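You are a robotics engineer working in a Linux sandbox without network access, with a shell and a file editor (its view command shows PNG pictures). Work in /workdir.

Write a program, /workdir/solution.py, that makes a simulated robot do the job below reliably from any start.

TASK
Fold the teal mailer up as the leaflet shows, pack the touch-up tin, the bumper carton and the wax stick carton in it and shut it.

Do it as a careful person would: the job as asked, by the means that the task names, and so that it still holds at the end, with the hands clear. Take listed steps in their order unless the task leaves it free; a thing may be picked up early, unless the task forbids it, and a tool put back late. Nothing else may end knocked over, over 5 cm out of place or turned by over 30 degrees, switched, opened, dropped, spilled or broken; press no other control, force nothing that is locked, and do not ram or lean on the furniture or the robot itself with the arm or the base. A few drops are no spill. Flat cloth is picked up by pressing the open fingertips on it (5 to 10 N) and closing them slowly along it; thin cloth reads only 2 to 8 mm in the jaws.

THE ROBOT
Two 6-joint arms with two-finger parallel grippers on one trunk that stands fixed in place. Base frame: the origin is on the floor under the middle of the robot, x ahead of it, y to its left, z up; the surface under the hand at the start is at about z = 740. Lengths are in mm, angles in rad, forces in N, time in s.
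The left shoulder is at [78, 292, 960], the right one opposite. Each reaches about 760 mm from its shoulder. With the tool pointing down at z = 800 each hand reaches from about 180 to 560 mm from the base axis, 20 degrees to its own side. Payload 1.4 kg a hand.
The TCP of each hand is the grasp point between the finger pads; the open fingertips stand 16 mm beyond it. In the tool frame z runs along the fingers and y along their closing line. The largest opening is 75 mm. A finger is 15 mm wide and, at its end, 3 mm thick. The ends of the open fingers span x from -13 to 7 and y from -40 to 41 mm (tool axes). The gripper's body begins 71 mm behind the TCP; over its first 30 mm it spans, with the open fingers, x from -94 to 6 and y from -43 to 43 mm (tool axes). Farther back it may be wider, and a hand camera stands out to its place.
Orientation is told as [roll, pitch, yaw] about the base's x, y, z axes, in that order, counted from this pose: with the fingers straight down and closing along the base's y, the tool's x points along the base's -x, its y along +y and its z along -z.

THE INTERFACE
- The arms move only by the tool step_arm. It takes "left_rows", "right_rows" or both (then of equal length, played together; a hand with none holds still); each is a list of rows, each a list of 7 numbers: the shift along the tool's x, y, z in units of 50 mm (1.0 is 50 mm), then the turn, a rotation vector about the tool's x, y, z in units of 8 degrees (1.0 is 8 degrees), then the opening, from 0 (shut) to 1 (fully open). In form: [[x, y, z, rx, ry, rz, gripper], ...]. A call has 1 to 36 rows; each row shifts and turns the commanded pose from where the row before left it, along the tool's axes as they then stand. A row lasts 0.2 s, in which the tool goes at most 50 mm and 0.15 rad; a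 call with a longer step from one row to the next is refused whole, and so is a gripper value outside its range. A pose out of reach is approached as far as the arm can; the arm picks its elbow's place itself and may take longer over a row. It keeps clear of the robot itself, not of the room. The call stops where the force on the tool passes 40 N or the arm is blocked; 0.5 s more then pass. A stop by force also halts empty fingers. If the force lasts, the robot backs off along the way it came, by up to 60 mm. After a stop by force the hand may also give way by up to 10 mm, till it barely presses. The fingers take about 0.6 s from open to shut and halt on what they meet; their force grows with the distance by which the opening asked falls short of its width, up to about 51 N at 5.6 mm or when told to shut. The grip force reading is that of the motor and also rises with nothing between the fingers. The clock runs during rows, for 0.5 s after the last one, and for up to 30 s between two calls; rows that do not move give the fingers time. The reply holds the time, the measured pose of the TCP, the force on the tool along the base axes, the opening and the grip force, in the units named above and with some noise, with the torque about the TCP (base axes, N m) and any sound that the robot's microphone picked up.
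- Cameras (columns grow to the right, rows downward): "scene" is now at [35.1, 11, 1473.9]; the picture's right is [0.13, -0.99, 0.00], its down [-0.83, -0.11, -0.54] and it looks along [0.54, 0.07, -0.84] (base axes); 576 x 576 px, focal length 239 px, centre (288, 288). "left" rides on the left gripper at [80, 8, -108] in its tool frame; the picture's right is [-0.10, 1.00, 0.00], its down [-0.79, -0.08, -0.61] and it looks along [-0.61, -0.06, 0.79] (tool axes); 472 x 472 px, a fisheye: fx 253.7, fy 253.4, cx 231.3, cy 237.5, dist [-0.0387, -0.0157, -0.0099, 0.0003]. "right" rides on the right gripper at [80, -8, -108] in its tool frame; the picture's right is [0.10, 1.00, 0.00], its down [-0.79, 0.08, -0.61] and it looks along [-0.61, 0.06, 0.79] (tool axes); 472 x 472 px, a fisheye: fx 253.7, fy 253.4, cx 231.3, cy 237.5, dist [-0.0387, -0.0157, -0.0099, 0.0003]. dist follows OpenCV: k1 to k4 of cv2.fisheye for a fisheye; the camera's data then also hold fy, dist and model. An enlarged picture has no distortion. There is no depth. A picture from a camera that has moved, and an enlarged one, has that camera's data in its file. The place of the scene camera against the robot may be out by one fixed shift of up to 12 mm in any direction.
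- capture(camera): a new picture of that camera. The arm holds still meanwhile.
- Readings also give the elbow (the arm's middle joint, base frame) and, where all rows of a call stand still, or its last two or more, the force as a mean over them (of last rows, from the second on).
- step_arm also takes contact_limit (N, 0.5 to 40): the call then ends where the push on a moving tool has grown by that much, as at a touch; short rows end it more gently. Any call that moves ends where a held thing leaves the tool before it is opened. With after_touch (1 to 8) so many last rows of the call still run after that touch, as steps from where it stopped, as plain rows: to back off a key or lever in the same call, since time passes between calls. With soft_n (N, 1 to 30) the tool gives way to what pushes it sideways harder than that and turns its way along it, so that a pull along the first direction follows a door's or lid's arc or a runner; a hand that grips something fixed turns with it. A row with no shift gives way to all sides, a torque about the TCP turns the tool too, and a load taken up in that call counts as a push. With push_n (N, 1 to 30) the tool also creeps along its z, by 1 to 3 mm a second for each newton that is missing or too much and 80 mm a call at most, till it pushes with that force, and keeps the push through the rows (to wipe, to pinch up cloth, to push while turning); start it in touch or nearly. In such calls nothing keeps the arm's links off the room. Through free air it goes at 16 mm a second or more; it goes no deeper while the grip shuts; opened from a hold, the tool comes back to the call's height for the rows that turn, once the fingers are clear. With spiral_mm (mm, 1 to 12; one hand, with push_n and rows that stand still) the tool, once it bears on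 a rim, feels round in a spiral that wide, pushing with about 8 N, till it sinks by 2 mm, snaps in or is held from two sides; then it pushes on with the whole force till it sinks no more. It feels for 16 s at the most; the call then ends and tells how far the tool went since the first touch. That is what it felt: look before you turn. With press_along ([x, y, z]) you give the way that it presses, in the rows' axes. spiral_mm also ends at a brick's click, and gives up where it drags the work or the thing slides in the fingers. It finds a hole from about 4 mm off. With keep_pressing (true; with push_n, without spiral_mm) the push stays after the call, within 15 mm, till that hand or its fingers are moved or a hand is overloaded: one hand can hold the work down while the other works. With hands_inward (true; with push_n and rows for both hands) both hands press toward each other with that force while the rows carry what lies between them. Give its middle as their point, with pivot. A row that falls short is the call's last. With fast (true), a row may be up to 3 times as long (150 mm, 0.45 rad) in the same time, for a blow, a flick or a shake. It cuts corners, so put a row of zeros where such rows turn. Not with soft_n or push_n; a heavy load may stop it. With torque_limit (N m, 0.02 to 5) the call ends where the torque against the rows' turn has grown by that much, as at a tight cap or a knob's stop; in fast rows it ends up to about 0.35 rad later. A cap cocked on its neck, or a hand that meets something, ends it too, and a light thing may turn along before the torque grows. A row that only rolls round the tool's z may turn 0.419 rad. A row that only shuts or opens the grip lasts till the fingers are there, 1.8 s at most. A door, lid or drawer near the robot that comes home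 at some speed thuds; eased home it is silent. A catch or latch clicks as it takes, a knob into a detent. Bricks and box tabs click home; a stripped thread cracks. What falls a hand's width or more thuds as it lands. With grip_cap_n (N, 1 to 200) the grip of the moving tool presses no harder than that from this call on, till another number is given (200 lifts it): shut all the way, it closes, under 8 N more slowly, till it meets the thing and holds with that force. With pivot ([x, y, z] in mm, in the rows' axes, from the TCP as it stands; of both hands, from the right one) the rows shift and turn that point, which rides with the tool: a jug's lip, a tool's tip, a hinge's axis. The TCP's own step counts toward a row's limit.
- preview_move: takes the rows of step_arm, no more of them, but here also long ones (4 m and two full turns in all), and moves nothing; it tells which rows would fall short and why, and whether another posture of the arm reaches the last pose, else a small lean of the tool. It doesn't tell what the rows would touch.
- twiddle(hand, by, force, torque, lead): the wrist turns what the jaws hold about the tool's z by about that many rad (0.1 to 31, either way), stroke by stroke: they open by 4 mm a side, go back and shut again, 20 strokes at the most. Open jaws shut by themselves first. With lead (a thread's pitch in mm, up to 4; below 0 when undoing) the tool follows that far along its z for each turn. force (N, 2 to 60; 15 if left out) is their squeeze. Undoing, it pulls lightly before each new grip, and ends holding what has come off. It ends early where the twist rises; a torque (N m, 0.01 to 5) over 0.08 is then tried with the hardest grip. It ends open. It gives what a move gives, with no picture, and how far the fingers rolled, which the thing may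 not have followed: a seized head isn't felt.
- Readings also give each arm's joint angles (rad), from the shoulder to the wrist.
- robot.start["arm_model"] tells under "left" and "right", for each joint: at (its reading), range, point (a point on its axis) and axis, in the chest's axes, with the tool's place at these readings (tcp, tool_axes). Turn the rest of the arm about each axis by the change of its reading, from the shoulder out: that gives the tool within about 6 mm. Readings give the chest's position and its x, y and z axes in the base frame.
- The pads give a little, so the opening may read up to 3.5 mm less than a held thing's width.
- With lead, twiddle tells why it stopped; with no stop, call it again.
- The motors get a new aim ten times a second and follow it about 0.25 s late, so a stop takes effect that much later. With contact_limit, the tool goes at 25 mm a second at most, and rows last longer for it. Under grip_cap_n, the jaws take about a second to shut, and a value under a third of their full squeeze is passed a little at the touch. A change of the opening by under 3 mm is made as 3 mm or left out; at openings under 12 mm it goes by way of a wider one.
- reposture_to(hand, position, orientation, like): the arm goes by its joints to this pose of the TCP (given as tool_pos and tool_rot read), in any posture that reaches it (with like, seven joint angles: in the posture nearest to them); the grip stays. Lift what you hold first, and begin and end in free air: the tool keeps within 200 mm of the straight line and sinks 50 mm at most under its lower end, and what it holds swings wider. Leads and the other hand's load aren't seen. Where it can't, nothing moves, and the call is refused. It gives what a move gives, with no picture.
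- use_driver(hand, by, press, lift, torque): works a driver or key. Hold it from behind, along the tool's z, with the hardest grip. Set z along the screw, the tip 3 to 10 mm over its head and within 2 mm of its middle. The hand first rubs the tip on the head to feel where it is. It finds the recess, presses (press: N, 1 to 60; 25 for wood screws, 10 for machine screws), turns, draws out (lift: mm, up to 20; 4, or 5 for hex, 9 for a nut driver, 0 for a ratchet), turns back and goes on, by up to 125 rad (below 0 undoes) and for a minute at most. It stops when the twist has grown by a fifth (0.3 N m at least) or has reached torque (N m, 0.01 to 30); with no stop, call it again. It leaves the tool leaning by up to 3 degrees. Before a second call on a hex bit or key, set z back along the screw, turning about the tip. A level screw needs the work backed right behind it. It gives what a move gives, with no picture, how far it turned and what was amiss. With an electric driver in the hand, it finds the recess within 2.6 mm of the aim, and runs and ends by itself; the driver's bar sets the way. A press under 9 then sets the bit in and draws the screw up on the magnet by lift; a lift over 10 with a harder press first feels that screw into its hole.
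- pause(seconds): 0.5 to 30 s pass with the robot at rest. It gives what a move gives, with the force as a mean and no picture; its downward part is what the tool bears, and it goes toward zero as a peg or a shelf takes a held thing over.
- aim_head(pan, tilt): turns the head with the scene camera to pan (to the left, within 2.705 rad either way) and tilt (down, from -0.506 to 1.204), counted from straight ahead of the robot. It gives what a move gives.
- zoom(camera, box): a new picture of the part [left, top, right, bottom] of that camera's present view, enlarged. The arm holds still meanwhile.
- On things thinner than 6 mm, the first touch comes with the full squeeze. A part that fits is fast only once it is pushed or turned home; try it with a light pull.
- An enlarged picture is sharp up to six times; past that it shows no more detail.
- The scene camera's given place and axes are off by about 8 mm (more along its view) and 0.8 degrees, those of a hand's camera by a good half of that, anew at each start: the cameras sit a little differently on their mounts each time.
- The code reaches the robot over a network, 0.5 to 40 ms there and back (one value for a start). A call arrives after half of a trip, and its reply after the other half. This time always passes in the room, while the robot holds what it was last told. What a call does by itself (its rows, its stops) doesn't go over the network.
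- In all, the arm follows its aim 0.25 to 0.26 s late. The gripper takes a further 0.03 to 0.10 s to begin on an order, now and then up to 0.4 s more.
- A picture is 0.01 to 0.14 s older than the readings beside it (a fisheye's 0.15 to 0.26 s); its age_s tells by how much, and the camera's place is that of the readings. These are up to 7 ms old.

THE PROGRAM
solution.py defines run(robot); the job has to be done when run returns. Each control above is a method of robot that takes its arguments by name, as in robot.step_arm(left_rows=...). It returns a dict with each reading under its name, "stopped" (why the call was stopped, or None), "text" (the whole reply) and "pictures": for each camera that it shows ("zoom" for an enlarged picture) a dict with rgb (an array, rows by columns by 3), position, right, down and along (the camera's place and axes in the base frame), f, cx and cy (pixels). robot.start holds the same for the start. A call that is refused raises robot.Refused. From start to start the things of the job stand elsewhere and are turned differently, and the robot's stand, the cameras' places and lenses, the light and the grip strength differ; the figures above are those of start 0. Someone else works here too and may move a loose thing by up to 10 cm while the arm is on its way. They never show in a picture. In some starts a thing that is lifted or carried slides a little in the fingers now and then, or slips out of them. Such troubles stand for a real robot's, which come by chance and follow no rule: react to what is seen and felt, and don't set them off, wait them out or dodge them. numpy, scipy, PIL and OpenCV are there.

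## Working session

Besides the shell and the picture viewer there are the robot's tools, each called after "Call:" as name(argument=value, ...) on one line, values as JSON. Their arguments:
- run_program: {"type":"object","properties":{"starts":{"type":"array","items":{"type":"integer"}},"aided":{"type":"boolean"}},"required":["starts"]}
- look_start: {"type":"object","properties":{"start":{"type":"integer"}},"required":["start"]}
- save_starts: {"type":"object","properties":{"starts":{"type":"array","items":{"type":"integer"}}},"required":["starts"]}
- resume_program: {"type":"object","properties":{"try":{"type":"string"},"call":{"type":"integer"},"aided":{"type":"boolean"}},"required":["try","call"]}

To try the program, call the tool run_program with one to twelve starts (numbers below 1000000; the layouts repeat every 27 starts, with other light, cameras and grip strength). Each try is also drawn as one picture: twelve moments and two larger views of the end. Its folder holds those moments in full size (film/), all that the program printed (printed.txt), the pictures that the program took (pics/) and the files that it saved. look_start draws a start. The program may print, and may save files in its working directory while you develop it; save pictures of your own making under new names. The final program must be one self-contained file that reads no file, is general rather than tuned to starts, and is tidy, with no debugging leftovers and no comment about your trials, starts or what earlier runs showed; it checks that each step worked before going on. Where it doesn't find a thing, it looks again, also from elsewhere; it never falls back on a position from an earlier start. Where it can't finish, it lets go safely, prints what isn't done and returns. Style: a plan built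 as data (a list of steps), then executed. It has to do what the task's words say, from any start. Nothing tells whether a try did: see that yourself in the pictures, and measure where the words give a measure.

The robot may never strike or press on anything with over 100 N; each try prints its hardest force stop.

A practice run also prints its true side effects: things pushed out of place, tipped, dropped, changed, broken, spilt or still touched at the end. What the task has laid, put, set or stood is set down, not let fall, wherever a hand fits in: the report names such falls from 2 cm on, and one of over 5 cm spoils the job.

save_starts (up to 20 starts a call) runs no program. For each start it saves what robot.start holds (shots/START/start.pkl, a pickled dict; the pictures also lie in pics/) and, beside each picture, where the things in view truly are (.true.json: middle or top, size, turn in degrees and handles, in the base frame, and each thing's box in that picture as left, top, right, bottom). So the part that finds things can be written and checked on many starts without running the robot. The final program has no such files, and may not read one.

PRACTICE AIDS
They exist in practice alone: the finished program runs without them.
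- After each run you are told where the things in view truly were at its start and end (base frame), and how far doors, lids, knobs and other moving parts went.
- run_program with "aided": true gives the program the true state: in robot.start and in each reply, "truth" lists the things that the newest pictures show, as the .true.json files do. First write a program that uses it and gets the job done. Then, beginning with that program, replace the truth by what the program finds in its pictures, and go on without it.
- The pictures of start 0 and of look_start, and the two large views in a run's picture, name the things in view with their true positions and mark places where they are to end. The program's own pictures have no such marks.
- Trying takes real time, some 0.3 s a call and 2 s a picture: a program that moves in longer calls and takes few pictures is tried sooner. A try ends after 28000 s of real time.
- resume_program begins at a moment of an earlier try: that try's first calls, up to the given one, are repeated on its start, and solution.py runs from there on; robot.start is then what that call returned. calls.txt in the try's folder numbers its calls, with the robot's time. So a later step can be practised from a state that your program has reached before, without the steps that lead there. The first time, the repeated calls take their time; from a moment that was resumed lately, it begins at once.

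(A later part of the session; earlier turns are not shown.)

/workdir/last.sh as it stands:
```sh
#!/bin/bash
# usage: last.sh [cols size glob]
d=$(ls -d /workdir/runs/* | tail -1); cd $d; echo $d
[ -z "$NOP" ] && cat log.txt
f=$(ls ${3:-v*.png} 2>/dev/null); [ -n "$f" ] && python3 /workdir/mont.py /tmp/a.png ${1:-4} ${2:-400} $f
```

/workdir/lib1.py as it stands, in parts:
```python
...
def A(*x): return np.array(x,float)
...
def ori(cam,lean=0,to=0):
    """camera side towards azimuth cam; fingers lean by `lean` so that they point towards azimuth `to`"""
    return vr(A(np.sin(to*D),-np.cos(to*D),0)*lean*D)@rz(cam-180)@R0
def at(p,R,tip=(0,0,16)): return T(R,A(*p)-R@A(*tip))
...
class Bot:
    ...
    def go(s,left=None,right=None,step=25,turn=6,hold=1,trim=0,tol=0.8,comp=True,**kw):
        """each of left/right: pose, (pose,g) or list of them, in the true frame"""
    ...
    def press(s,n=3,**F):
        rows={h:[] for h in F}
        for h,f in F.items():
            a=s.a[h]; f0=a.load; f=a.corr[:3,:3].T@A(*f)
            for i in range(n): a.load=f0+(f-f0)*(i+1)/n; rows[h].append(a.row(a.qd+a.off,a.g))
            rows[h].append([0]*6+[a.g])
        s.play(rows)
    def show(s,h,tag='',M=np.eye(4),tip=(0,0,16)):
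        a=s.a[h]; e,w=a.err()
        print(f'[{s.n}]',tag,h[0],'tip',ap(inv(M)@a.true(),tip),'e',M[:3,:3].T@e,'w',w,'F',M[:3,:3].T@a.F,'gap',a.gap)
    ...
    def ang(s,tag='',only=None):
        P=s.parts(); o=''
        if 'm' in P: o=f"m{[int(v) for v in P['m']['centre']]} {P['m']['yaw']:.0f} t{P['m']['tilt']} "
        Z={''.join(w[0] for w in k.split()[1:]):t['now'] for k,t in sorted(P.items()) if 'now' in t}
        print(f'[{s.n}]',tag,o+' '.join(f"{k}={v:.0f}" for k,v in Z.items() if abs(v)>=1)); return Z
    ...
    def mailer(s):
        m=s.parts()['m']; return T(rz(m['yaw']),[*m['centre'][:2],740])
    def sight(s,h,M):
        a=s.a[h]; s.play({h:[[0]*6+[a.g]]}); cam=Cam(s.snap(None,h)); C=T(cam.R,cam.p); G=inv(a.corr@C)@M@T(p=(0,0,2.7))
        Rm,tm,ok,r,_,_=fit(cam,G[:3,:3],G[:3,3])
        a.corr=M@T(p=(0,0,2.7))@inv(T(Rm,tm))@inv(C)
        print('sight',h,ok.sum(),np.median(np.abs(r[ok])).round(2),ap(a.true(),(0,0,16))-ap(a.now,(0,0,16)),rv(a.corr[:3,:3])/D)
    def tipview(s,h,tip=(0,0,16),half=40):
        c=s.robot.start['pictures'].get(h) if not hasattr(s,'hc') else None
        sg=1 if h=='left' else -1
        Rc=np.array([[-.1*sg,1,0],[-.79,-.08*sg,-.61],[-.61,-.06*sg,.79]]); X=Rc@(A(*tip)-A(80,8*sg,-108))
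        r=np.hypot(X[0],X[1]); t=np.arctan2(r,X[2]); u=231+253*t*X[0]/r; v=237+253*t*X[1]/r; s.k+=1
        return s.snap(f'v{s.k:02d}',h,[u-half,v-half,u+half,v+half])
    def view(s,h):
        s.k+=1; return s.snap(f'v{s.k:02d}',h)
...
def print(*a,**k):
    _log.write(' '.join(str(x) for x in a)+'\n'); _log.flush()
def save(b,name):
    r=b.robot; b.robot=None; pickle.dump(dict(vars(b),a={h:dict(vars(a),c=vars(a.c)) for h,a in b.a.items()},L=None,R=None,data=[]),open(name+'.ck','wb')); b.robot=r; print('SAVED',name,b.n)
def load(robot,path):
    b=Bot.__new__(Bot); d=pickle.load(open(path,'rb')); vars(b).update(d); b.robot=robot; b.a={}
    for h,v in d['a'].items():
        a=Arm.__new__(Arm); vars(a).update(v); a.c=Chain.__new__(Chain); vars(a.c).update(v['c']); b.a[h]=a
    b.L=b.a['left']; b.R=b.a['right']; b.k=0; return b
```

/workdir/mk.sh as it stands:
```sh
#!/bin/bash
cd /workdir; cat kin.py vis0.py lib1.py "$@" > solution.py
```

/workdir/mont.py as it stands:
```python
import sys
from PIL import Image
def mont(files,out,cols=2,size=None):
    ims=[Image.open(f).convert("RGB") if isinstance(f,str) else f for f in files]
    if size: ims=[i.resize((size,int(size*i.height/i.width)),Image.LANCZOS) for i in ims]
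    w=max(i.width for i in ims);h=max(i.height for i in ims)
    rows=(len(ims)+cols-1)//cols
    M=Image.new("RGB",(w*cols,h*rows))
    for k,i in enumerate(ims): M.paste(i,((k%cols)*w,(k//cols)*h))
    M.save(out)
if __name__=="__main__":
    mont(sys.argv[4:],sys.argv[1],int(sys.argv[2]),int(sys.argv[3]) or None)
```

View /tmp/a.png

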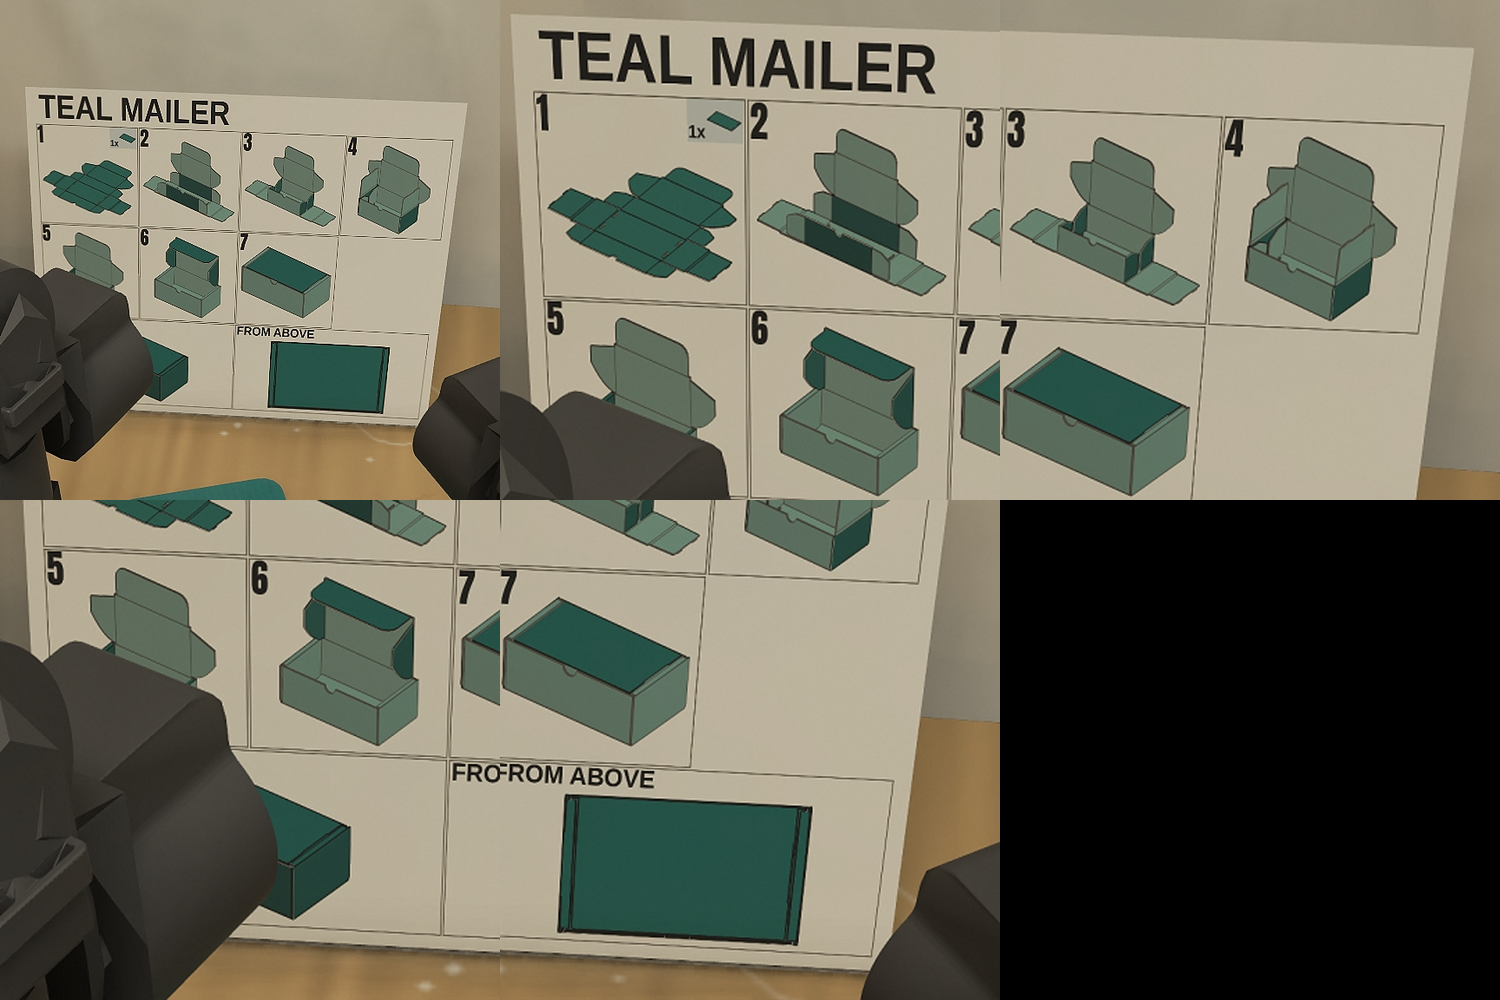

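```bash
cd /workdir; cat > e7.py <<'EOF'
def run(robot):
    b=load(robot,'/workdir/runs/013_start0/c1.ck'); M=b.M; Rm=M[:3,:3]
    RR=ori(270,50,180); RL=ori(270,15,0)
    b.go(right=[(M@at((150,-60,100),ori(290)),0),M@at((280,-10,30),RR)]); b.go(left=(M@at((-70,-105,30),ori(270)),0)); b.sight('left',M); b.sight('right',M)
    b.go(left=M@at((-70,-105,-20),ori(270)),step=6); b.ang('seesaw')
    b.go(right=[M@at((270,-10,6),RR),M@at((232,-10,6),RR)],step=10); b.view('right')
    b.go(left=M@at((-70,-105,30),ori(270)),step=8); b.ang('rest'); M=b.mailer(); b.M=M
    b.go(left=[(M@at((-55,0,50),ori(180,20,0)),1),M@at((-55,0,1),ori(180,20,0))],step=15); b.press(left=(0,0,-20)); b.ang('held'); b.view('right')
    save(b,'c2')
    def arc(a,r): return (103.4+r*np.cos(a*D),-10,max(5,r*np.sin(a*D)))
    a0=5
    for top,r in ((20,128),(35,120),(50,110)):
        b.go(right=[M@at(arc(a,r),RR) for a in np.arange(a0,top+1,5)]); b.ang(top); b.show('right',top,M)
        b.go(right=[M@at(arc(a,r),RR) for a in np.arange(top,2,-8)]+[M@at(arc(2,r),RR)]); b.ang('rel')
    b.go(right=(None,None),hold=15); b.ang('later'); b.view('right')
    for top in (70,90,110,130,150):
        r=95 if top<80 else 60
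        b.go(right=[M@at(arc(a,r if a>50 else 110),RR) for a in np.arange(5,top+1,5)]); b.ang(top); b.show('right',top,M)
        if top==130: b.view('right')
        b.go(right=[M@at(arc(a,r if a>50 else 110),RR) for a in np.arange(top,4,-10)]); b.ang('rel')
        b.go(right=(None,None),hold=15); b.ang('later')
    b.view('right')
    robot.pause(seconds=20); b.go(right=(None,None)); b.ang('much later')
EOF
./mk.sh e7.py
```

```text
(no output)
```

Call:
resume_program(try="013_start0", call=15, aided=true)

```text
start 0: the program ran to its end; ended at 140 s after 40 calls; force stops 0; side effects: kit box is still touched; picture: runs/016_start0/film.png
truly, at the start (base frame, mm): teal mailer middle [440.0, 57.0, 741.0], turned -71.0 degrees; touch-up tin middle [645.0, 437.0, 751.0], turned 155.0 degrees; teal mailer inside top [444.0, 58.0, 743.0], turned -71.0 degrees; bumper carton middle [640.0, -152.0, 750.0], turned 142.0 degrees; wax stick carton middle [466.0, -243.0, 749.0], turned 179.0 degrees; teal mailer right front ear middle [397.0, -91.0, 741.0], turned to -0.0 degrees (shut 90.0, open 0.0); teal mailer front wall middle [355.0, 26.0, 741.0], turned to 0.0 degrees (shut 90.0, open 0.0); teal mailer left front ear middle [314.0, 145.0, 741.0], turned to -0.0 degrees (shut 90.0, open 0.0); teal mailer right outer wall middle [486.0, -74.0, 741.0], turned to -0.0 degrees (shut 90.0, open 0.0); teal mailer right wall top middle [498.0, -109.0, 741.0], turned to 0.0 degrees (shut 90.0, open 0.0); teal mailer left wall top middle [382.0, 222.0, 741.0], turned to 0.0 degrees (shut 90.0, open 0.0); teal mailer left outer wall middle [394.0, 187.0, 741.0], turned to -0.0 degrees (shut 90.0, open 0.0); teal mailer left inner wall middle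 [369.0, 258.0, 741.0], turned to 0.0 degrees (shut 90.0, open 0.0); teal mailer right inner wall middle [511.0, -144.0, 741.0], turned to 0.0 degrees (shut 90.0, open 0.0); teal mailer left back ear middle [483.0, 204.0, 741.0], turned to 0.0 degrees (shut 90.0, open 0.0); teal mailer right back ear middle [566.0, -32.0, 741.0], turned to 0.0 degrees (shut 90.0, open 0.0)
truly, at the end (base frame, mm): teal mailer middle [354.0, 5.0, 741.0], turned -85.0 degrees; touch-up tin middle [645.0, 437.0, 751.0], turned 155.0 degrees; teal mailer inside top [358.0, 6.0, 743.0], turned -85.0 degrees; bumper carton middle [640.0, -152.0, 750.0], turned 142.0 degrees; wax stick carton middle [466.0, -246.0, 749.0], turned -176.0 degrees; teal mailer right inner wall middle [371.0, -207.0, 742.0], turned to 0.0 degrees (shut 90.0, open 0.0); teal mailer right wall top middle [368.0, -170.0, 742.0], turned to -0.0 degrees (shut 90.0, open 0.0); teal mailer left outer wall middle [342.0, 143.0, 742.0], turned to 0.1 degrees (shut 90.0, open 0.0); teal mailer right outer wall middle [365.0, -132.0, 742.0], turned to -0.0 degrees (shut 90.0, open 0.0); teal mailer left front ear middle [254.0, 123.0, 741.0], turned to 0.0 degrees (shut 90.0, open 0.0); teal mailer front wall middle [263.0, -2.0, 741.0], turned to -0.4 degrees (shut 90.0, open 0.0); teal mailer left wall top middle [339.0, 181.0, 742.0], turned to 0.1 degrees (shut 90.0, open 0.0); teal mailer left back ear middle [433.0, 137.0, 742.0], turned to 0.1 degrees (shut 90.0, open 0.0); teal mailer back wall middle [444.0, 13.0, 741.0], turned to 0.0 degrees (shut 90.0, open 0.0); teal mailer right front ear middle [275.0, -127.0, 741.0], turned to 0.2 degrees (shut 90.0, open 0.0); teal mailer right back ear middle [453.0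, -112.0, 742.0], turned to 0.0 degrees (shut 90.0, open 0.0)
truly, parts that move: teal mailer right front ear turns from 90 (shut) to 0 (open) degrees: -0 at the start, -0 to 0.2 on the way, 0.2 at the end; teal mailer front wall turns from 90 (shut) to 0 (open) degrees: 0 at the start, -1.7 to 0.1 on the way, -0.4 at the end; teal mailer left front ear turns from 90 (shut) to 0 (open) degrees: -0 at the start, -0 to -0 on the way, 0 at the end; teal mailer right outer wall turns from 90 (shut) to 0 (open) degrees: -0 at the start, -0.2 to -0 on the way, -0 at the end; teal mailer right wall top turns from 90 (shut) to 0 (open) degrees: 0 at the start, 0 to 0.2 on the way, -0 at the end; teal mailer left wall top turns from 90 (shut) to 0 (open) degrees: 0 at the start, 0 to 0.1 on the way, 0.1 at the end; teal mailer left outer wall turns from 90 (shut) to 0 (open) degrees: -0 at the start, -0 to 0.1 on the way, 0.1 at the end; teal mailer left inner wall turns from 90 (shut) to 0 (open) degrees: 0 at the start, 0 to 0 on the way, -0 at the end
```

```bash
cd /workdir; ./last.sh 3 450
```

```text
/workdir/runs/016_start0
sight left 124 0.14 [ 4.5  5.6 -1.5] [ 2.2 -0.1 -1.9]
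sight right 204 0.12 [ 2.5  4.9 -5. ] [-0.5 -2.1  2.6]
!! 22  ["left hand out of reach, approached as far as the arm can:row 6 (row 6: the arm would meet the robot's body; short by 6.0 mm and 0.0 rad)"]
[22] seesaw m[353, 6, 742] -85 t0 fw=-2
[25] rest m[353, 6, 742] -85 t0 fw=-2
[27] held m[353, 6, 741] -85 t0 
SAVED c2 28
[29] 20 m[353, 6, 741] -85 t0 
[29] 20 r tip [224.2  -9.1  42.2] e [ 0.5  0.8 -1.7] w [-0.2  0.  -0. ] F [ 3.9  4.6 -3.1] gap 0.0
[30] rel m[353, 6, 741] -85 t0 
[31] 35 m[353, 6, 741] -85 t0 
[31] 35 r tip [202.6 -10.4  67.3] e [ 0.8 -0.5 -1.6] w [-0.3 -0.1  0.1] F [ 3.3  4.7 -3. ] gap 0.0
[32] rel m[353, 6, 741] -85 t0 
[33] 50 m[353, 6, 741] -85 t0 
[33] 50 r tip [174.9  -8.1  82.7] e [ 0.8  1.9 -1.6] w [-0.3  0.  -0.2] F [ 2.3  5.2 -2.5] gap 0.0
[34] rel m[353, 6, 741] -85 t0 
[35] later m[353, 6, 741] -85 t0 
[37] 70 m[353, 6, 741] -85 t0 
[37] 70 r tip [135.9  -8.3  87.4] e [ 0.   1.6 -2. ] w [-0.3 -0.3 -0. ] F [ 3.1  5.7 -2.3] gap 0.0
[38] rel m[353, 6, 741] -85 t0 
[39] later m[353, 6, 741] -85 t0 
[40] 90 m[353, 6, 741] -85 t0 
[40] 90 r tip [103.2 -10.1  57.5] e [-0.2 -0.2 -2.5] w [ 0.2  0.2 -0.1] F [ 1.9  4.7 -2.1] gap 0.0
[41] rel m[353, 5, 741] -85 t0 
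[42] later m[353, 5, 741] -85 t0 
[43] 110 m[353, 5, 741] -85 t0 
[43] 110 r tip [82.2 -9.7 54.7] e [-0.7  0.3 -1.7] w [ 0.3  0.1 -0.2] F [2.1 1.  3.5] gap 0.0
[44] rel m[353, 5, 741] -85 t0 
[45] later m[353, 5, 741] -85 t0 
[46] 130 m[353, 5, 741] -85 t0 
[46] 130 r tip [ 65.5 -10.3  43.9] e [ 0.6 -0.4 -2. ] w [ 0.2  0.4 -0.1] F [1.5 0.5 2.3] gap 0.0
[48] rel m[353, 5, 741] -85 t0 
[49] later m[353, 5, 741] -85 t0 
[50] 150 m[353, 5, 741] -85 t0 
[50] 150 r tip [ 50.7 -10.7  28.4] e [-0.8 -0.7 -1.5] w [ 0.3  0.5 -0.1] F [0.4 1.5 3.9] gap 0.0
[51] rel m[353, 5, 741] -85 t0 
[52] later m[354, 5, 741] -85 t0 
[54] much later m[354, 5, 741] -85 t0 
```

View /tmp/a.png

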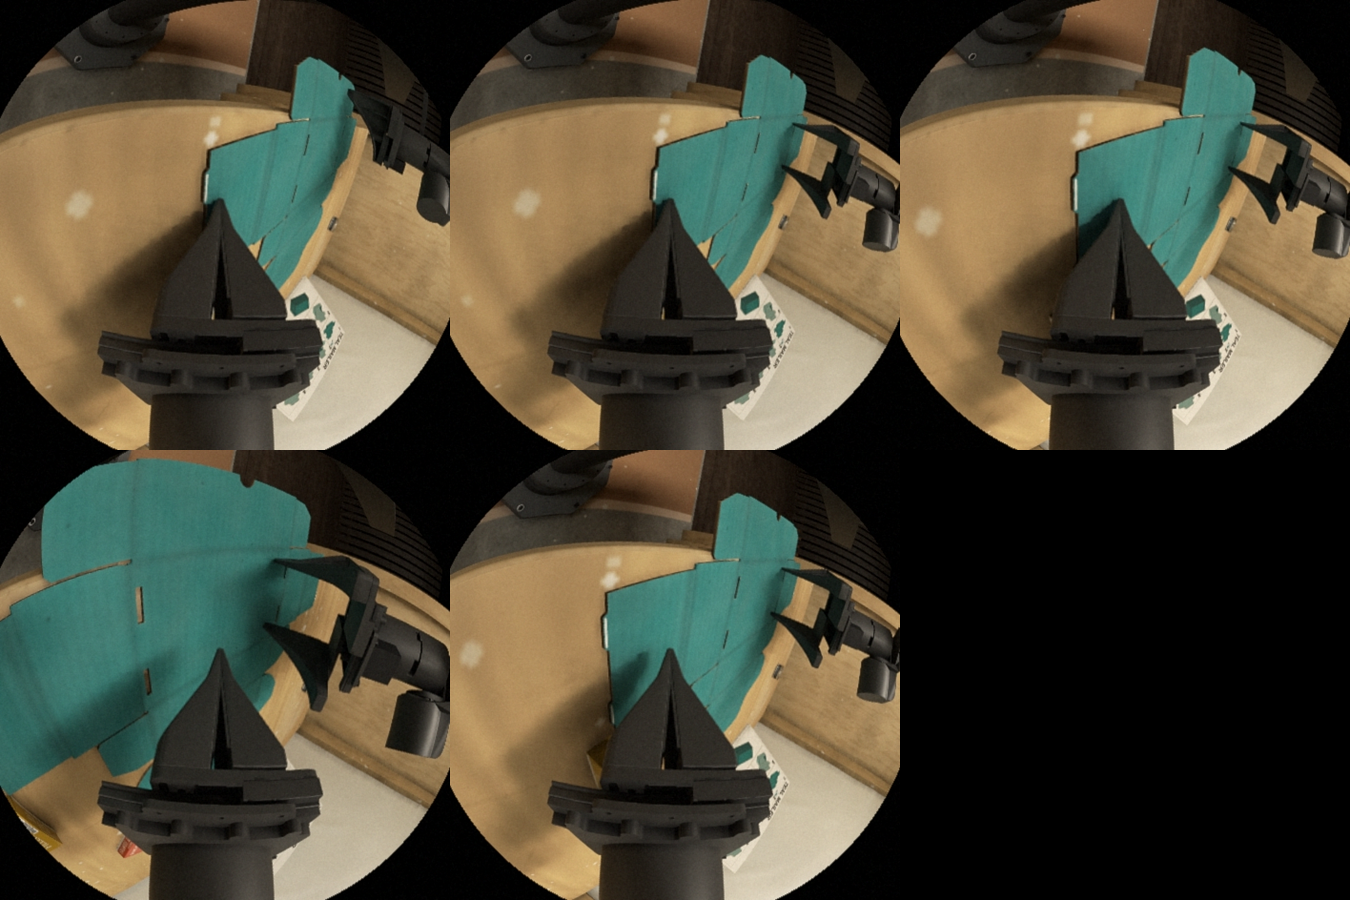

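```bash
cd /workdir; cat > an5.py <<'EOF'
import pickle,numpy as np
from kin import *
np.set_printoptions(precision=2,suppress=True,linewidth=170)
r=pickle.load(open('shots/0/start.pkl','rb'))
for k,v in r['arm_model']['right'].items(): print(k,np.array(v))
c=r['pictures']['scene']
for z in (893,900,740):
  o=[]
  for u,v in ((122,355),(552,412),(82,484),(160,410),(455,452),(298,490)):
    d=np.array(c['along'])+np.array(c['right'])*(u-c['cx'])/c['f']+np.array(c['down'])*(v-c['cy'])/c['f']
    o.append((c['position']+d*(z-c['position'][2])/d[2])[:2].round())
  print(z,o)
for s in range(20):
  r=pickle.load(open(f'shots/{s}/start.pkl','rb')); print(s,r['chest position'],np.array(r['arm_model']['right']['point'])[:2].ravel(),r['head pan, tilt'])
EOF
python3 an5.py; grep -n -i "preview" -r runs/*/printed.txt runs/*/log.txt | head -5; grep -l preview e*.py
```

```text
at [0.59 0.34 0.   1.54 1.26 1.58 0.57]
range [[-2.58  3.02]
 [-1.54  2.06]
 [ 0.    0.  ]
 [ 0.03  3.05]
 [-1.54  1.54]
 [ 0.03  3.11]
 [-2.06  2.06]]
point [[  60.  -300.   -40.9]
 [  76.6 -288.9    0. ]
 [  76.6 -288.9    0. ]
 [ 150.8 -239.7  248.6]
 [ 360.4 -100.5  231.3]
 [ 393.6  -78.5  157.5]
 [ 360.9 -100.4  122. ]]
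axis [[ 0.    0.    1.  ]
 [-0.55  0.83  0.  ]
 [ 0.    0.    0.  ]
 [-0.55  0.83  0.  ]
 [-0.55  0.83  0.  ]
 [-0.83 -0.55 -0.  ]
 [ 0.01 -0.   -1.  ]]
slides [False False False False False False False]
tcp [ 317.8 -101.2   -9.3]
tool_axes [[-1.   -0.02 -0.01]
 [-0.02  1.   -0.  ]
 [ 0.01 -0.   -1.  ]]
893 [array([157., 438.]), array([ 166., -549.]), array([-84., 388.]), array([ 55., 295.]), array([  63., -323.]), array([-38., -18.])]
900 [array([156., 433.]), array([ 164., -542.]), array([-83., 384.]), array([ 55., 291.]), array([  63., -319.]), array([-37., -17.])]
740 [array([189., 550.]), array([ 200., -696.]), array([-116.,  487.]), array([ 60., 369.]), array([  70., -411.]), array([-57., -25.])]
0 [0.1, 0.0, 960.1] [  60.  -300.   -40.9   76.6 -288.9    0. ] [0.134, 1.0]
1 [-0.1, -0.0, 960.0] [  60.  -300.   -40.9   76.3 -311.6    0. ] [0.012, 1.028]
2 [-0.1, 0.1, 960.0] [  60.  -300.   -40.9   78.5 -307.6    0. ] [0.211, 1.148]
3 [0.1, -0.2, 959.8] [  60.  -300.   -40.9   74.7 -286.5    0. ] [0.049, 1.082]
4 [0.1, 0.1, 959.9] [  60.  -300.   -40.9   75.1 -286.9    0. ] [-0.028, 1.08]
5 [-0.1, -0.0, 960.2] [  60.  -300.   -40.9   73.4 -285.2    0. ] [0.297, 1.114]
6 [0.1, 0.0, 960.1] [  60.  -300.   -40.9   79.5 -295.7    0. ] [-0.084, 0.991]
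7 [-0.0, 0.0, 960.1] [  60.  -300.   -40.9   78.9 -306.5    0. ] [0.199, 1.019]
8 [0.1, -0.1, 959.9] [  60.  -300.   -40.9   77.4 -309.9    0. ] [0.052, 0.876]
9 [0.0, -0.0, 960.0] [  60.  -300.   -40.9   76.5 -288.7    0. ] [0.086, 1.093]
10 [-0.1, -0.1, 960.3] [  60.  -300.   -40.9   77.2 -289.8    0. ] [0.168, 1.096]
11 [-0.0, 0.1, 959.9] [  60.  -300.   -40.9   79.4 -295.     0. ] [0.003, 1.072]
12 [0.1, 0.0, 960.1] [  60.  -300.   -40.9   76.4 -288.6    0. ] [-0.023, 1.009]
13 [-0.2, 0.2, 960.0] [  60.  -300.   -40.9   77.5 -309.7    0. ] [0.04, 0.977]
14 [-0.2, 0.1, 960.1] [  60.  -300.   -40.9   79.9 -297.6    0. ] [-0.15, 0.97]
15 [-0.1, 0.0, 960.0] [  60.  -300.   -40.9   78.9 -293.5    0. ] [0.0, 1.089]
16 [-0.1, 0.0, 960.0] [  60.  -300.   -40.9   79.9 -298.1    0. ] [-0.225, 1.054]
17 [0.1, 0.0, 960.1] [  60.  -300.   -40.9   79.3 -294.7    0. ] [-0.206, 1.019]
18 [0.1, -0.1, 960.0] [  60.  -300.   -40.9   79.9 -302.3    0. ] [-0.283, 1.077]
19 [0.1, 0.0, 959.9] [  60.  -300.   -40.9   79.7 -296.7    0. ] [-0.099, 1.014]
e4.py
```

```bash
cd /workdir
sed -i 's/M@at((-70,-105,30),ori(270))/M@at((-70,-105,30),ori(180))/g; s/M@at((-70,-105,-20),ori(270))/M@at((-70,-105,-20),ori(180))/; s/b.ang(.seesaw.)/b.ang("seesaw")\n    if b.parts()["m"]["tilt"]<8: return/' e7.py; ./mk.sh e7.py
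```

```text
(no output)
```

Call:
resume_program(try="013_start0", call=15, aided=true)

```text
start 0: the program ran to its end; ended at 140 s after 40 calls; force stops 0; side effects: kit box is still touched; picture: runs/017_start0/film.png
truly, at the start (base frame, mm): teal mailer middle [440.0, 57.0, 741.0], turned -71.0 degrees; touch-up tin middle [645.0, 437.0, 751.0], turned 155.0 degrees; teal mailer inside top [444.0, 58.0, 743.0], turned -71.0 degrees; bumper carton middle [640.0, -152.0, 750.0], turned 142.0 degrees; wax stick carton middle [466.0, -243.0, 749.0], turned 179.0 degrees; teal mailer right front ear middle [397.0, -91.0, 741.0], turned to -0.0 degrees (shut 90.0, open 0.0); teal mailer front wall middle [355.0, 26.0, 741.0], turned to 0.0 degrees (shut 90.0, open 0.0); teal mailer left front ear middle [314.0, 145.0, 741.0], turned to -0.0 degrees (shut 90.0, open 0.0); teal mailer right outer wall middle [486.0, -74.0, 741.0], turned to -0.0 degrees (shut 90.0, open 0.0); teal mailer right wall top middle [498.0, -109.0, 741.0], turned to 0.0 degrees (shut 90.0, open 0.0); teal mailer left wall top middle [382.0, 222.0, 741.0], turned to 0.0 degrees (shut 90.0, open 0.0); teal mailer left outer wall middle [394.0, 187.0, 741.0], turned to -0.0 degrees (shut 90.0, open 0.0); teal mailer left inner wall middle [369.0, 258.0, 741.0], turned to 0.0 degrees (shut 90.0, open 0.0); teal mailer right inner wall middle [511.0, -144.0, 741.0], turned to 0.0 degrees (shut 90.0, open 0.0); teal mailer left back ear middle [483.0, 204.0, 741.0], turned to 0.0 degrees (shut 90.0, open 0.0); teal mailer right back ear middle [566.0, -32.0, 741.0], turned to 0.0 degrees (shut 90.0, open 0.0)
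truly, at the end (base frame, mm): teal mailer middle [348.0, 8.0, 741.0], turned -84.0 degrees; teal mailer inside top [352.0, 9.0, 743.0], turned -84.0 degrees; bumper carton middle [640.0, -152.0, 750.0], turned 142.0 degrees; wax stick carton middle [466.0, -246.0, 749.0], turned -176.0 degrees; teal mailer left outer wall middle [334.0, 146.0, 742.0], turned to 0.1 degrees (shut 90.0, open 0.0); teal mailer left front ear middle [246.0, 124.0, 741.0], turned to 0.0 degrees (shut 90.0, open 0.0); teal mailer front wall middle [258.0, -1.0, 741.0], turned to -0.9 degrees (shut 90.0, open 0.0); teal mailer right wall top middle [361.0, -118.0, 810.0], turned to -0.9 degrees (shut 90.0, open 0.0); teal mailer left wall top middle [330.0, 183.0, 742.0], turned to 0.1 degrees (shut 90.0, open 0.0); teal mailer left back ear middle [425.0, 142.0, 742.0], turned to 0.1 degrees (shut 90.0, open 0.0); teal mailer right outer wall middle [360.0, -106.0, 774.0], turned to 70.8 degrees (shut 90.0, open 0.0); teal mailer back wall middle [439.0, 18.0, 742.0], turned to 0.0 degrees (shut 90.0, open 0.0); teal mailer right inner wall middle [363.0, -132.0, 845.0], turned to -1.0 degrees (shut 90.0, open 0.0); teal mailer right front ear middle [272.0, -125.0, 741.0], turned to 0.3 degrees (shut 90.0, open 0.0); teal mailer right back ear middle [450.0, -107.0, 742.0], turned to 0.0 degrees (shut 90.0, open 0.0); teal mailer left inner wall middle [326.0, 220.0, 742.0], turned to -0.0 degrees (shut 90.0, open 0.0)
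truly, parts that move: teal mailer right front ear turns from 90 (shut) to 0 (open) degrees: -0 at the start, -0 to 0.3 on the way, 0.3 at the end; teal mailer front wall turns from 90 (shut) to 0 (open) degrees: 0 at the start, -2.4 to 0.1 on the way, -0.9 at the end; teal mailer left front ear turns from 90 (shut) to 0 (open) degrees: -0 at the start, -0 to -0 on the way, 0 at the end; teal mailer right outer wall turns from 90 (shut) to 0 (open) degrees: -0 at the start, -0.1 to 139.3 on the way, 70.8 at the end; teal mailer right wall top turns from 90 (shut) to 0 (open) degrees: 0 at the start, -7.4 to 12.2 on the way, -0.9 at the end; teal mailer left wall top turns from 90 (shut) to 0 (open) degrees: 0 at the start, 0 to 0.1 on the way, 0.1 at the end; teal mailer left outer wall turns from 90 (shut) to 0 (open) degrees: -0 at the start, -0 to 0.2 on the way, 0.1 at the end; teal mailer left inner wall turns from 90 (shut) to 0 (open) degrees: 0 at the start, 0 to 0 on the way, -0 at the end
```

```bash
cd /workdir; ./last.sh 3 400
```

```text
/workdir/runs/017_start0
sight left 79 0.17 [ 6.   5.8 -1.1] [ 1.8 -0.9 -2. ]
sight right 206 0.13 [ 2.5  5.4 -5.3] [-0.6 -2.1  2.6]
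[22] seesaw m[346, 7, 758] -84 t20 bw=-1 fw=-2
[25] rest m[348, 8, 742] -84 t0 fw=-2 riw=1 row=4 rwt=2
[27] held m[348, 9, 741] -84 t0 fw=-1 riw=2 row=4 rwt=2
SAVED c2 28
[29] 20 m[348, 9, 741] -84 t0 fw=-1 riw=7 row=13 rwt=7
[29] 20 r tip [224.6 -10.8  38.4] e [ 0.8 -1.  -5.3] w [-0.4  0.   0.4] F [ 4.3  4.  -3.5] gap 0.0
[30] rel m[348, 9, 741] -84 t0 fw=-1 riw=3 row=3 rwt=3
[31] 35 m[348, 9, 741] -84 t0 fw=-1 riw=11 row=21 rwt=12
[31] 35 r tip [208.1  -9.3  64.2] e [ 6.4  0.3 -4.7] w [-1.4 -0.5 -0. ] F [ 4.4  2.6 -3.1] gap 0.0
[32] rel m[348, 9, 741] -84 t0 fw=-1 riw=2 row=8 rwt=2
[33] 50 m[348, 9, 741] -84 t0 fw=-1 riw=8 row=39 rwt=9
[33] 50 r tip [178.   -9.7  78.7] e [ 3.8 -0.  -5.6] w [-1.4 -0.1  0.3] F [ 4.4  5.1 -2.2] gap 0.0
[34] rel m[348, 9, 741] -84 t0 fw=-1 riw=1 row=16 rwt=1
[35] later m[348, 9, 741] -84 t0 fw=-1 riw=1 row=16 rwt=1
[37] 70 m[348, 9, 741] -84 t0 fw=-1 riw=5 row=61 rwt=6
[37] 70 r tip [140.1 -10.5  84.8] e [ 4.1 -0.9 -4.6] w [-1.2  0.1  0.1] F [ 3.   4.6 -2. ] gap 0.0
[38] rel m[348, 9, 741] -84 t0 fw=-1 riw=1 row=27 rwt=1
[39] later m[348, 9, 741] -84 t0 fw=-1 riw=1 row=27 rwt=1
[40] 90 m[348, 9, 741] -84 t0 fw=-1 riw=1 row=81 rwt=1
[40] 90 r tip [106.7 -10.2  57.5] e [ 3.2 -0.4 -2.5] w [-0.4  0.2 -0.3] F [ 3.   4.9 -2.9] gap 0.0
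[41] rel m[348, 9, 741] -84 t0 fw=-1 riw=1 row=37 rwt=1
[42] later m[348, 9, 741] -84 t0 fw=-1 riw=1 row=37 rwt=1
[43] 110 m[348, 9, 741] -84 t0 fw=-1 riw=1 row=101 rwt=1
[43] 110 r tip [86.1 -9.  53.7] e [ 3.2  0.7 -2.7] w [-0.5  0.  -0. ] F [ 2.7 -0.3  2.8] gap 0.0
[44] rel m[348, 9, 741] -84 t0 fw=-1 riw=1 row=48 rwt=1
[45] later m[348, 8, 741] -84 t0 fw=-1 riw=1 row=48 rwt=1
[46] 130 m[348, 8, 741] -84 t0 fw=-1 riw=1 row=123 rwt=1
[46] 130 r tip [66.6 -8.8 44.4] e [ 1.8  1.  -1.6] w [ 0.1  0.1 -0.2] F [2.6 0.1 4. ] gap 0.0
[48] rel m[348, 8, 741] -84 t0 fw=-1 riw=1 row=60 rwt=1
[49] later m[348, 8, 741] -84 t0 fw=-1 riw=1 row=60 rwt=1
[50] 150 m[348, 8, 741] -84 t0 fw=-1 riw=-7 row=139 rwt=-7
[50] 150 r tip [54.5 -9.1 33.7] e [3.1 0.9 3.7] w [ 0.8  1.  -0.5] F [4.8 0.7 6.1] gap 0.0
[51] rel m[348, 8, 741] -84 t0 fw=-1 riw=-1 row=71 rwt=-1
[52] later m[348, 8, 741] -84 t0 fw=-1 riw=-1 row=71
[54] much later m[348, 8, 741] -84 t0 riw=-1 row=71
```

View /tmp/a.png

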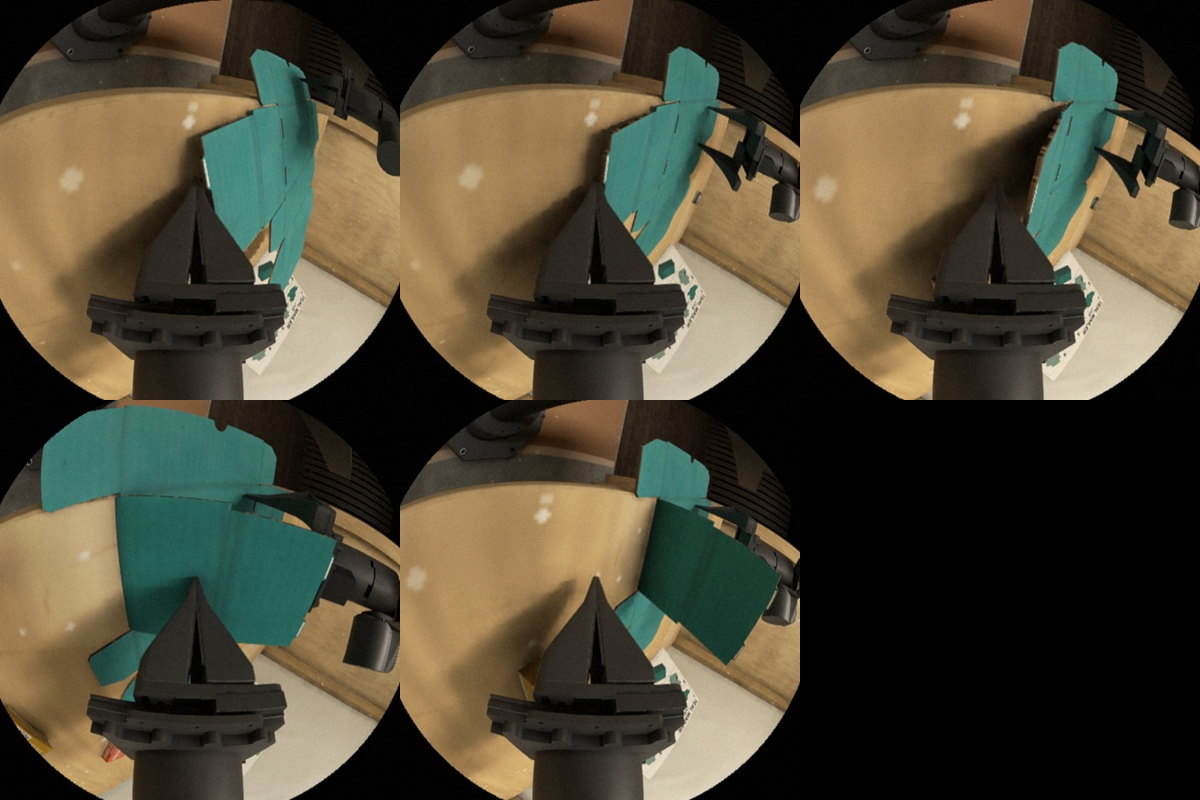

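```bash
cd /workdir
cat > e8.py <<'EOF'
def run(robot):
    b=load(robot,'/workdir/runs/017_start0/c2.ck'); M=b.M; Rm=M[:3,:3]
    RR=ori(270,50,180)
    def arc(a,r): return (103.4+r*np.cos(a*D),-10,max(5,r*np.sin(a*D)))
    def up(a0,top): b.go(right=[M@at(arc(a,58 if a>50 else 110),RR) for a in np.arange(a0,top+1,5)]); b.ang(top); b.show('right',top,M)
    def down(top,a0): b.go(right=[M@at(arc(a,58 if a>50 else 110),RR) for a in np.arange(top,a0-1,-10)]); b.ang('rel')
    up(5,105); down(105,35)
    up(35,105); robot.pause(seconds=25); down(105,35)
    for i in range(3): up(35,105); down(105,35)
    RR=ori(270,30,180)
    up(35,160); down(160,60)
    up(60,175); b.view('right'); down(170,60)
    up(60,175); b.press(right=(0,0,-10)); b.ang('pressed'); b.show('right','',M); b.press(right=(0,0,0)); down(170,60); b.view('right')
    robot.pause(seconds=25); b.go(right=(None,None)); b.ang('much later')
    save(b,'c3')
EOF
./mk.sh e8.py
```

```text
(no output)
```

Call:
resume_program(try="017_start0", call=28, aided=true)

```text
start 0: the program ran to its end; ended at 158 s after 23 calls; force stops 0; side effects: kit box is still touched; picture: runs/018_start0/film.png
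truly, at the start (base frame, mm): teal mailer middle [440.0, 57.0, 741.0], turned -71.0 degrees; touch-up tin middle [645.0, 437.0, 751.0], turned 155.0 degrees; teal mailer inside top [444.0, 58.0, 743.0], turned -71.0 degrees; bumper carton middle [640.0, -152.0, 750.0], turned 142.0 degrees; wax stick carton middle [466.0, -243.0, 749.0], turned 179.0 degrees; teal mailer right front ear middle [397.0, -91.0, 741.0], turned to -0.0 degrees (shut 90.0, open 0.0); teal mailer front wall middle [355.0, 26.0, 741.0], turned to 0.0 degrees (shut 90.0, open 0.0); teal mailer left front ear middle [314.0, 145.0, 741.0], turned to -0.0 degrees (shut 90.0, open 0.0); teal mailer right outer wall middle [486.0, -74.0, 741.0], turned to -0.0 degrees (shut 90.0, open 0.0); teal mailer right wall top middle [498.0, -109.0, 741.0], turned to 0.0 degrees (shut 90.0, open 0.0); teal mailer left wall top middle [382.0, 222.0, 741.0], turned to 0.0 degrees (shut 90.0, open 0.0); teal mailer left outer wall middle [394.0, 187.0, 741.0], turned to -0.0 degrees (shut 90.0, open 0.0); teal mailer left inner wall middle [369.0, 258.0, 741.0], turned to 0.0 degrees (shut 90.0, open 0.0); teal mailer right inner wall middle [511.0, -144.0, 741.0], turned to 0.0 degrees (shut 90.0, open 0.0); teal mailer left back ear middle [483.0, 204.0, 741.0], turned to 0.0 degrees (shut 90.0, open 0.0); teal mailer right back ear middle [566.0, -32.0, 741.0], turned to 0.0 degrees (shut 90.0, open 0.0)
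truly, at the end (base frame, mm): teal mailer middle [348.0, 9.0, 741.0], turned -84.0 degrees; touch-up tin middle [645.0, 437.0, 751.0], turned 155.0 degrees; teal mailer inside top [352.0, 9.0, 743.0], turned -84.0 degrees; bumper carton middle [640.0, -152.0, 750.0], turned 142.0 degrees; wax stick carton middle [466.0, -246.0, 749.0], turned -176.0 degrees; teal mailer right wall top middle [360.0, -103.0, 814.0], turned to -1.0 degrees (shut 90.0, open 0.0); teal mailer right outer wall middle [360.0, -98.0, 776.0], turned to 83.0 degrees (shut 90.0, open 0.0); teal mailer right inner wall middle [361.0, -108.0, 850.0], turned to -1.1 degrees (shut 90.0, open 0.0); teal mailer left outer wall middle [334.0, 146.0, 742.0], turned to 0.2 degrees (shut 90.0, open 0.0); teal mailer left front ear middle [246.0, 124.0, 741.0], turned to 0.0 degrees (shut 90.0, open 0.0); teal mailer right front ear middle [272.0, -125.0, 741.0], turned to 0.9 degrees (shut 90.0, open 0.0); teal mailer front wall middle [258.0, 0.0, 741.0], turned to -1.1 degrees (shut 90.0, open 0.0); teal mailer left wall top middle [330.0, 184.0, 742.0], turned to 0.0 degrees (shut 90.0, open 0.0); teal mailer left back ear middle [425.0, 143.0, 742.0], turned to 0.1 degrees (shut 90.0, open 0.0); teal mailer right back ear middle [450.0, -106.0, 742.0], turned to 0.0 degrees (shut 90.0, open 0.0); teal mailer back wall middle [439.0, 18.0, 742.0], turned to 0.0 degrees (shut 90.0, open 0.0)
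truly, parts that move: teal mailer right front ear turns from 90 (shut) to 0 (open) degrees: -0 at the start, -0 to 1 on the way, 0.9 at the end; teal mailer front wall turns from 90 (shut) to 0 (open) degrees: 0 at the start, -3.1 to 0.1 on the way, -1.1 at the end; teal mailer left front ear turns from 90 (shut) to 0 (open) degrees: -0 at the start, -0 to -0 on the way, 0 at the end; teal mailer right outer wall turns from 90 (shut) to 0 (open) degrees: -0 at the start, -0.1 to 142.8 on the way, 83 at the end; teal mailer right wall top turns from 90 (shut) to 0 (open) degrees: 0 at the start, -11.1 to 1.9 on the way, -1 at the end; teal mailer left wall top turns from 90 (shut) to 0 (open) degrees: 0 at the start, 0 to 0.1 on the way, 0 at the end; teal mailer left outer wall turns from 90 (shut) to 0 (open) degrees: -0 at the start, -0 to 0.2 on the way, 0.2 at the end; teal mailer left inner wall turns from 90 (shut) to 0 (open) degrees: 0 at the start, 0 to 0 on the way, -0 at the end
```

```bash
cd /workdir; ./last.sh 3 400
```

```text
/workdir/runs/018_start0
[29] 105 m[348, 9, 741] -84 t0 riw=1 row=95 rwt=1
[29] 105 r tip [92.  -8.6 55. ] e [ 3.7  1.2 -1.1] w [-0.2 -0.2 -0.2] F [2.3 1.4 0.1] gap 0.0
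[30] rel m[348, 9, 741] -84 t0 riw=1 row=44 rwt=1
[31] 105 m[348, 9, 741] -84 t0 riw=1 row=94 rwt=1
[31] 105 r tip [ 92.6 -10.3  51.9] e [ 4.1 -0.7 -4.1] w [-0.3  0.2 -0.2] F [ 2.8  2.4 -1.3] gap 0.0
[32] rel m[348, 9, 741] -84 t0 riw=1 row=54
[33] 105 m[348, 9, 741] -84 t0 riw=1 row=96
[33] 105 r tip [90.9 -8.7 53. ] e [ 2.5  1.  -3.1] w [-0.1 -0.2 -0.2] F [ 3.6  2.2 -0.9] gap 0.0
[34] rel m[348, 9, 741] -84 t0 riw=1 row=54
[35] 105 m[348, 9, 741] -84 t0 riw=1 row=96
[35] 105 r tip [91.3 -9.  52.6] e [ 2.9  0.7 -3.5] w [-0.   0.2 -0.1] F [ 3.3  3.2 -0.8] gap 0.0
[36] rel m[348, 9, 741] -84 t0 riw=1 row=54
[37] 105 m[348, 9, 741] -84 t0 row=96
[37] 105 r tip [ 91.6 -10.5  50.1] e [ 3.1 -0.8 -6. ] w [-0.6  0.3 -0.1] F [ 2.1  2.8 -1.7] gap 0.0
[38] rel m[348, 9, 741] -84 t0 row=54
[39] 160 m[348, 9, 741] -84 t0 riw=-8 row=141 rwt=-9
[39] 160 r tip [54.3 -9.8 29.2] e [5.5 0.3 9.3] w [ 0.   1.  -0.5] F [ 6.1 -5.1 10.1] gap 0.0
[40] rel m[348, 9, 741] -84 t0 row=72
[41] 175 m[348, 9, 741] -84 t0 fw=-2 riw=-9 row=142 rwt=-10
[41] 175 r tip [ 52.3 -10.5  27.6] e [ 7.   0.  22.5] w [ 0.4  1.2 -0.5] F [ 9.8 -0.9 18.4] gap 0.0
[43] rel m[348, 9, 741] -84 t0 fw=-1 riw=-1 row=79
[44] 175 m[348, 9, 741] -84 t0 fw=-2 riw=-9 row=142 rwt=-10
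[44] 175 r tip [ 52.9 -10.9  27.3] e [ 7.6 -0.5 22.2] w [ 0.2  1.3 -0.5] F [ 8.9 -1.  19.1] gap 0.0
[45] pressed m[348, 9, 741] -84 t0 fw=-3 rfe=1 riw=-10 row=143 rwt=-11
[45]  r tip [ 53.8 -11.3  24.6] e [ 8.4 -1.  19.4] w [ 0.   1.4 -0.6] F [ 9.9 -1.6 29.2] gap 0.0
[47] rel m[348, 9, 741] -84 t0 fw=-1 rfe=1 riw=-1 row=83 rwt=-1
[49] much later m[348, 9, 741] -84 t0 fw=-1 riw=-1 row=83 rwt=-1
SAVED c3 49
```

```bash
cd /workdir
cat > e9.py <<'EOF'
def run(robot):
    b=load(robot,'/workdir/runs/013_start0/c1.ck'); M=b.M
    S={'left':-1,'right':1}
    b.go(right=[(M@at((150,-60,100),ori(290)),0)])
    for name,lean,F in (('inner',6,8),('outer',18,8),('edge',3,8)):
        M=b.mailer(); Rm=M[:3,:3]; RR={}; tip={}; g=1 if name=='inner' else 0
        for h,s in S.items():
            to=90+90*s
            RR[h]=ori(to if name=='edge' else 270,lean,to)
            tip[h]={'inner':A(0,-37.5*s,16),'outer':A(0,3*s,16),'edge':A(3,0,16)}[name]; b.a[h].tip=tip[h]
        P=lambda h,u,z: M@at((S[h]*u,0,z),RR[h],tip[h])
        b.go(**{h:(P(h,258,35),g) for h in HANDS},hold=2)
        for h in HANDS: b.sight(h,M)
        b.go(**{h:[P(h,256,10),P(h,256,-3)] for h in HANDS},step=6); b.press(left=(0,0,-2),right=(0,0,-2))
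        for h in HANDS: b.show(h,'down',M,tip[h])
        b.go(**{h:(P(h,247,-3),None,Rm@A(-S[h]*F,0,-1)) for h in HANDS},step=2,hold=2); b.ang(name)
        for h in HANDS: b.show(h,'in',M,tip[h])
        for h in HANDS: b.tipview(h,tip[h],30)
        for z in (6,20,40):
            b.go(**{h:(P(h,247-z*z/200,z),None,Rm@A(-S[h]*F,0,0)) for h in HANDS},step=4,hold=0); b.ang(z)
            for h in HANDS: b.show(h,z,M,tip[h])
        b.go(**{h:(P(h,265,45),None,A(0,0,0)) for h in HANDS},step=8); z=b.ang('rel')
        if max(z.values())>5: break
EOF
./mk.sh e9.py
```

```text
(no output)
```

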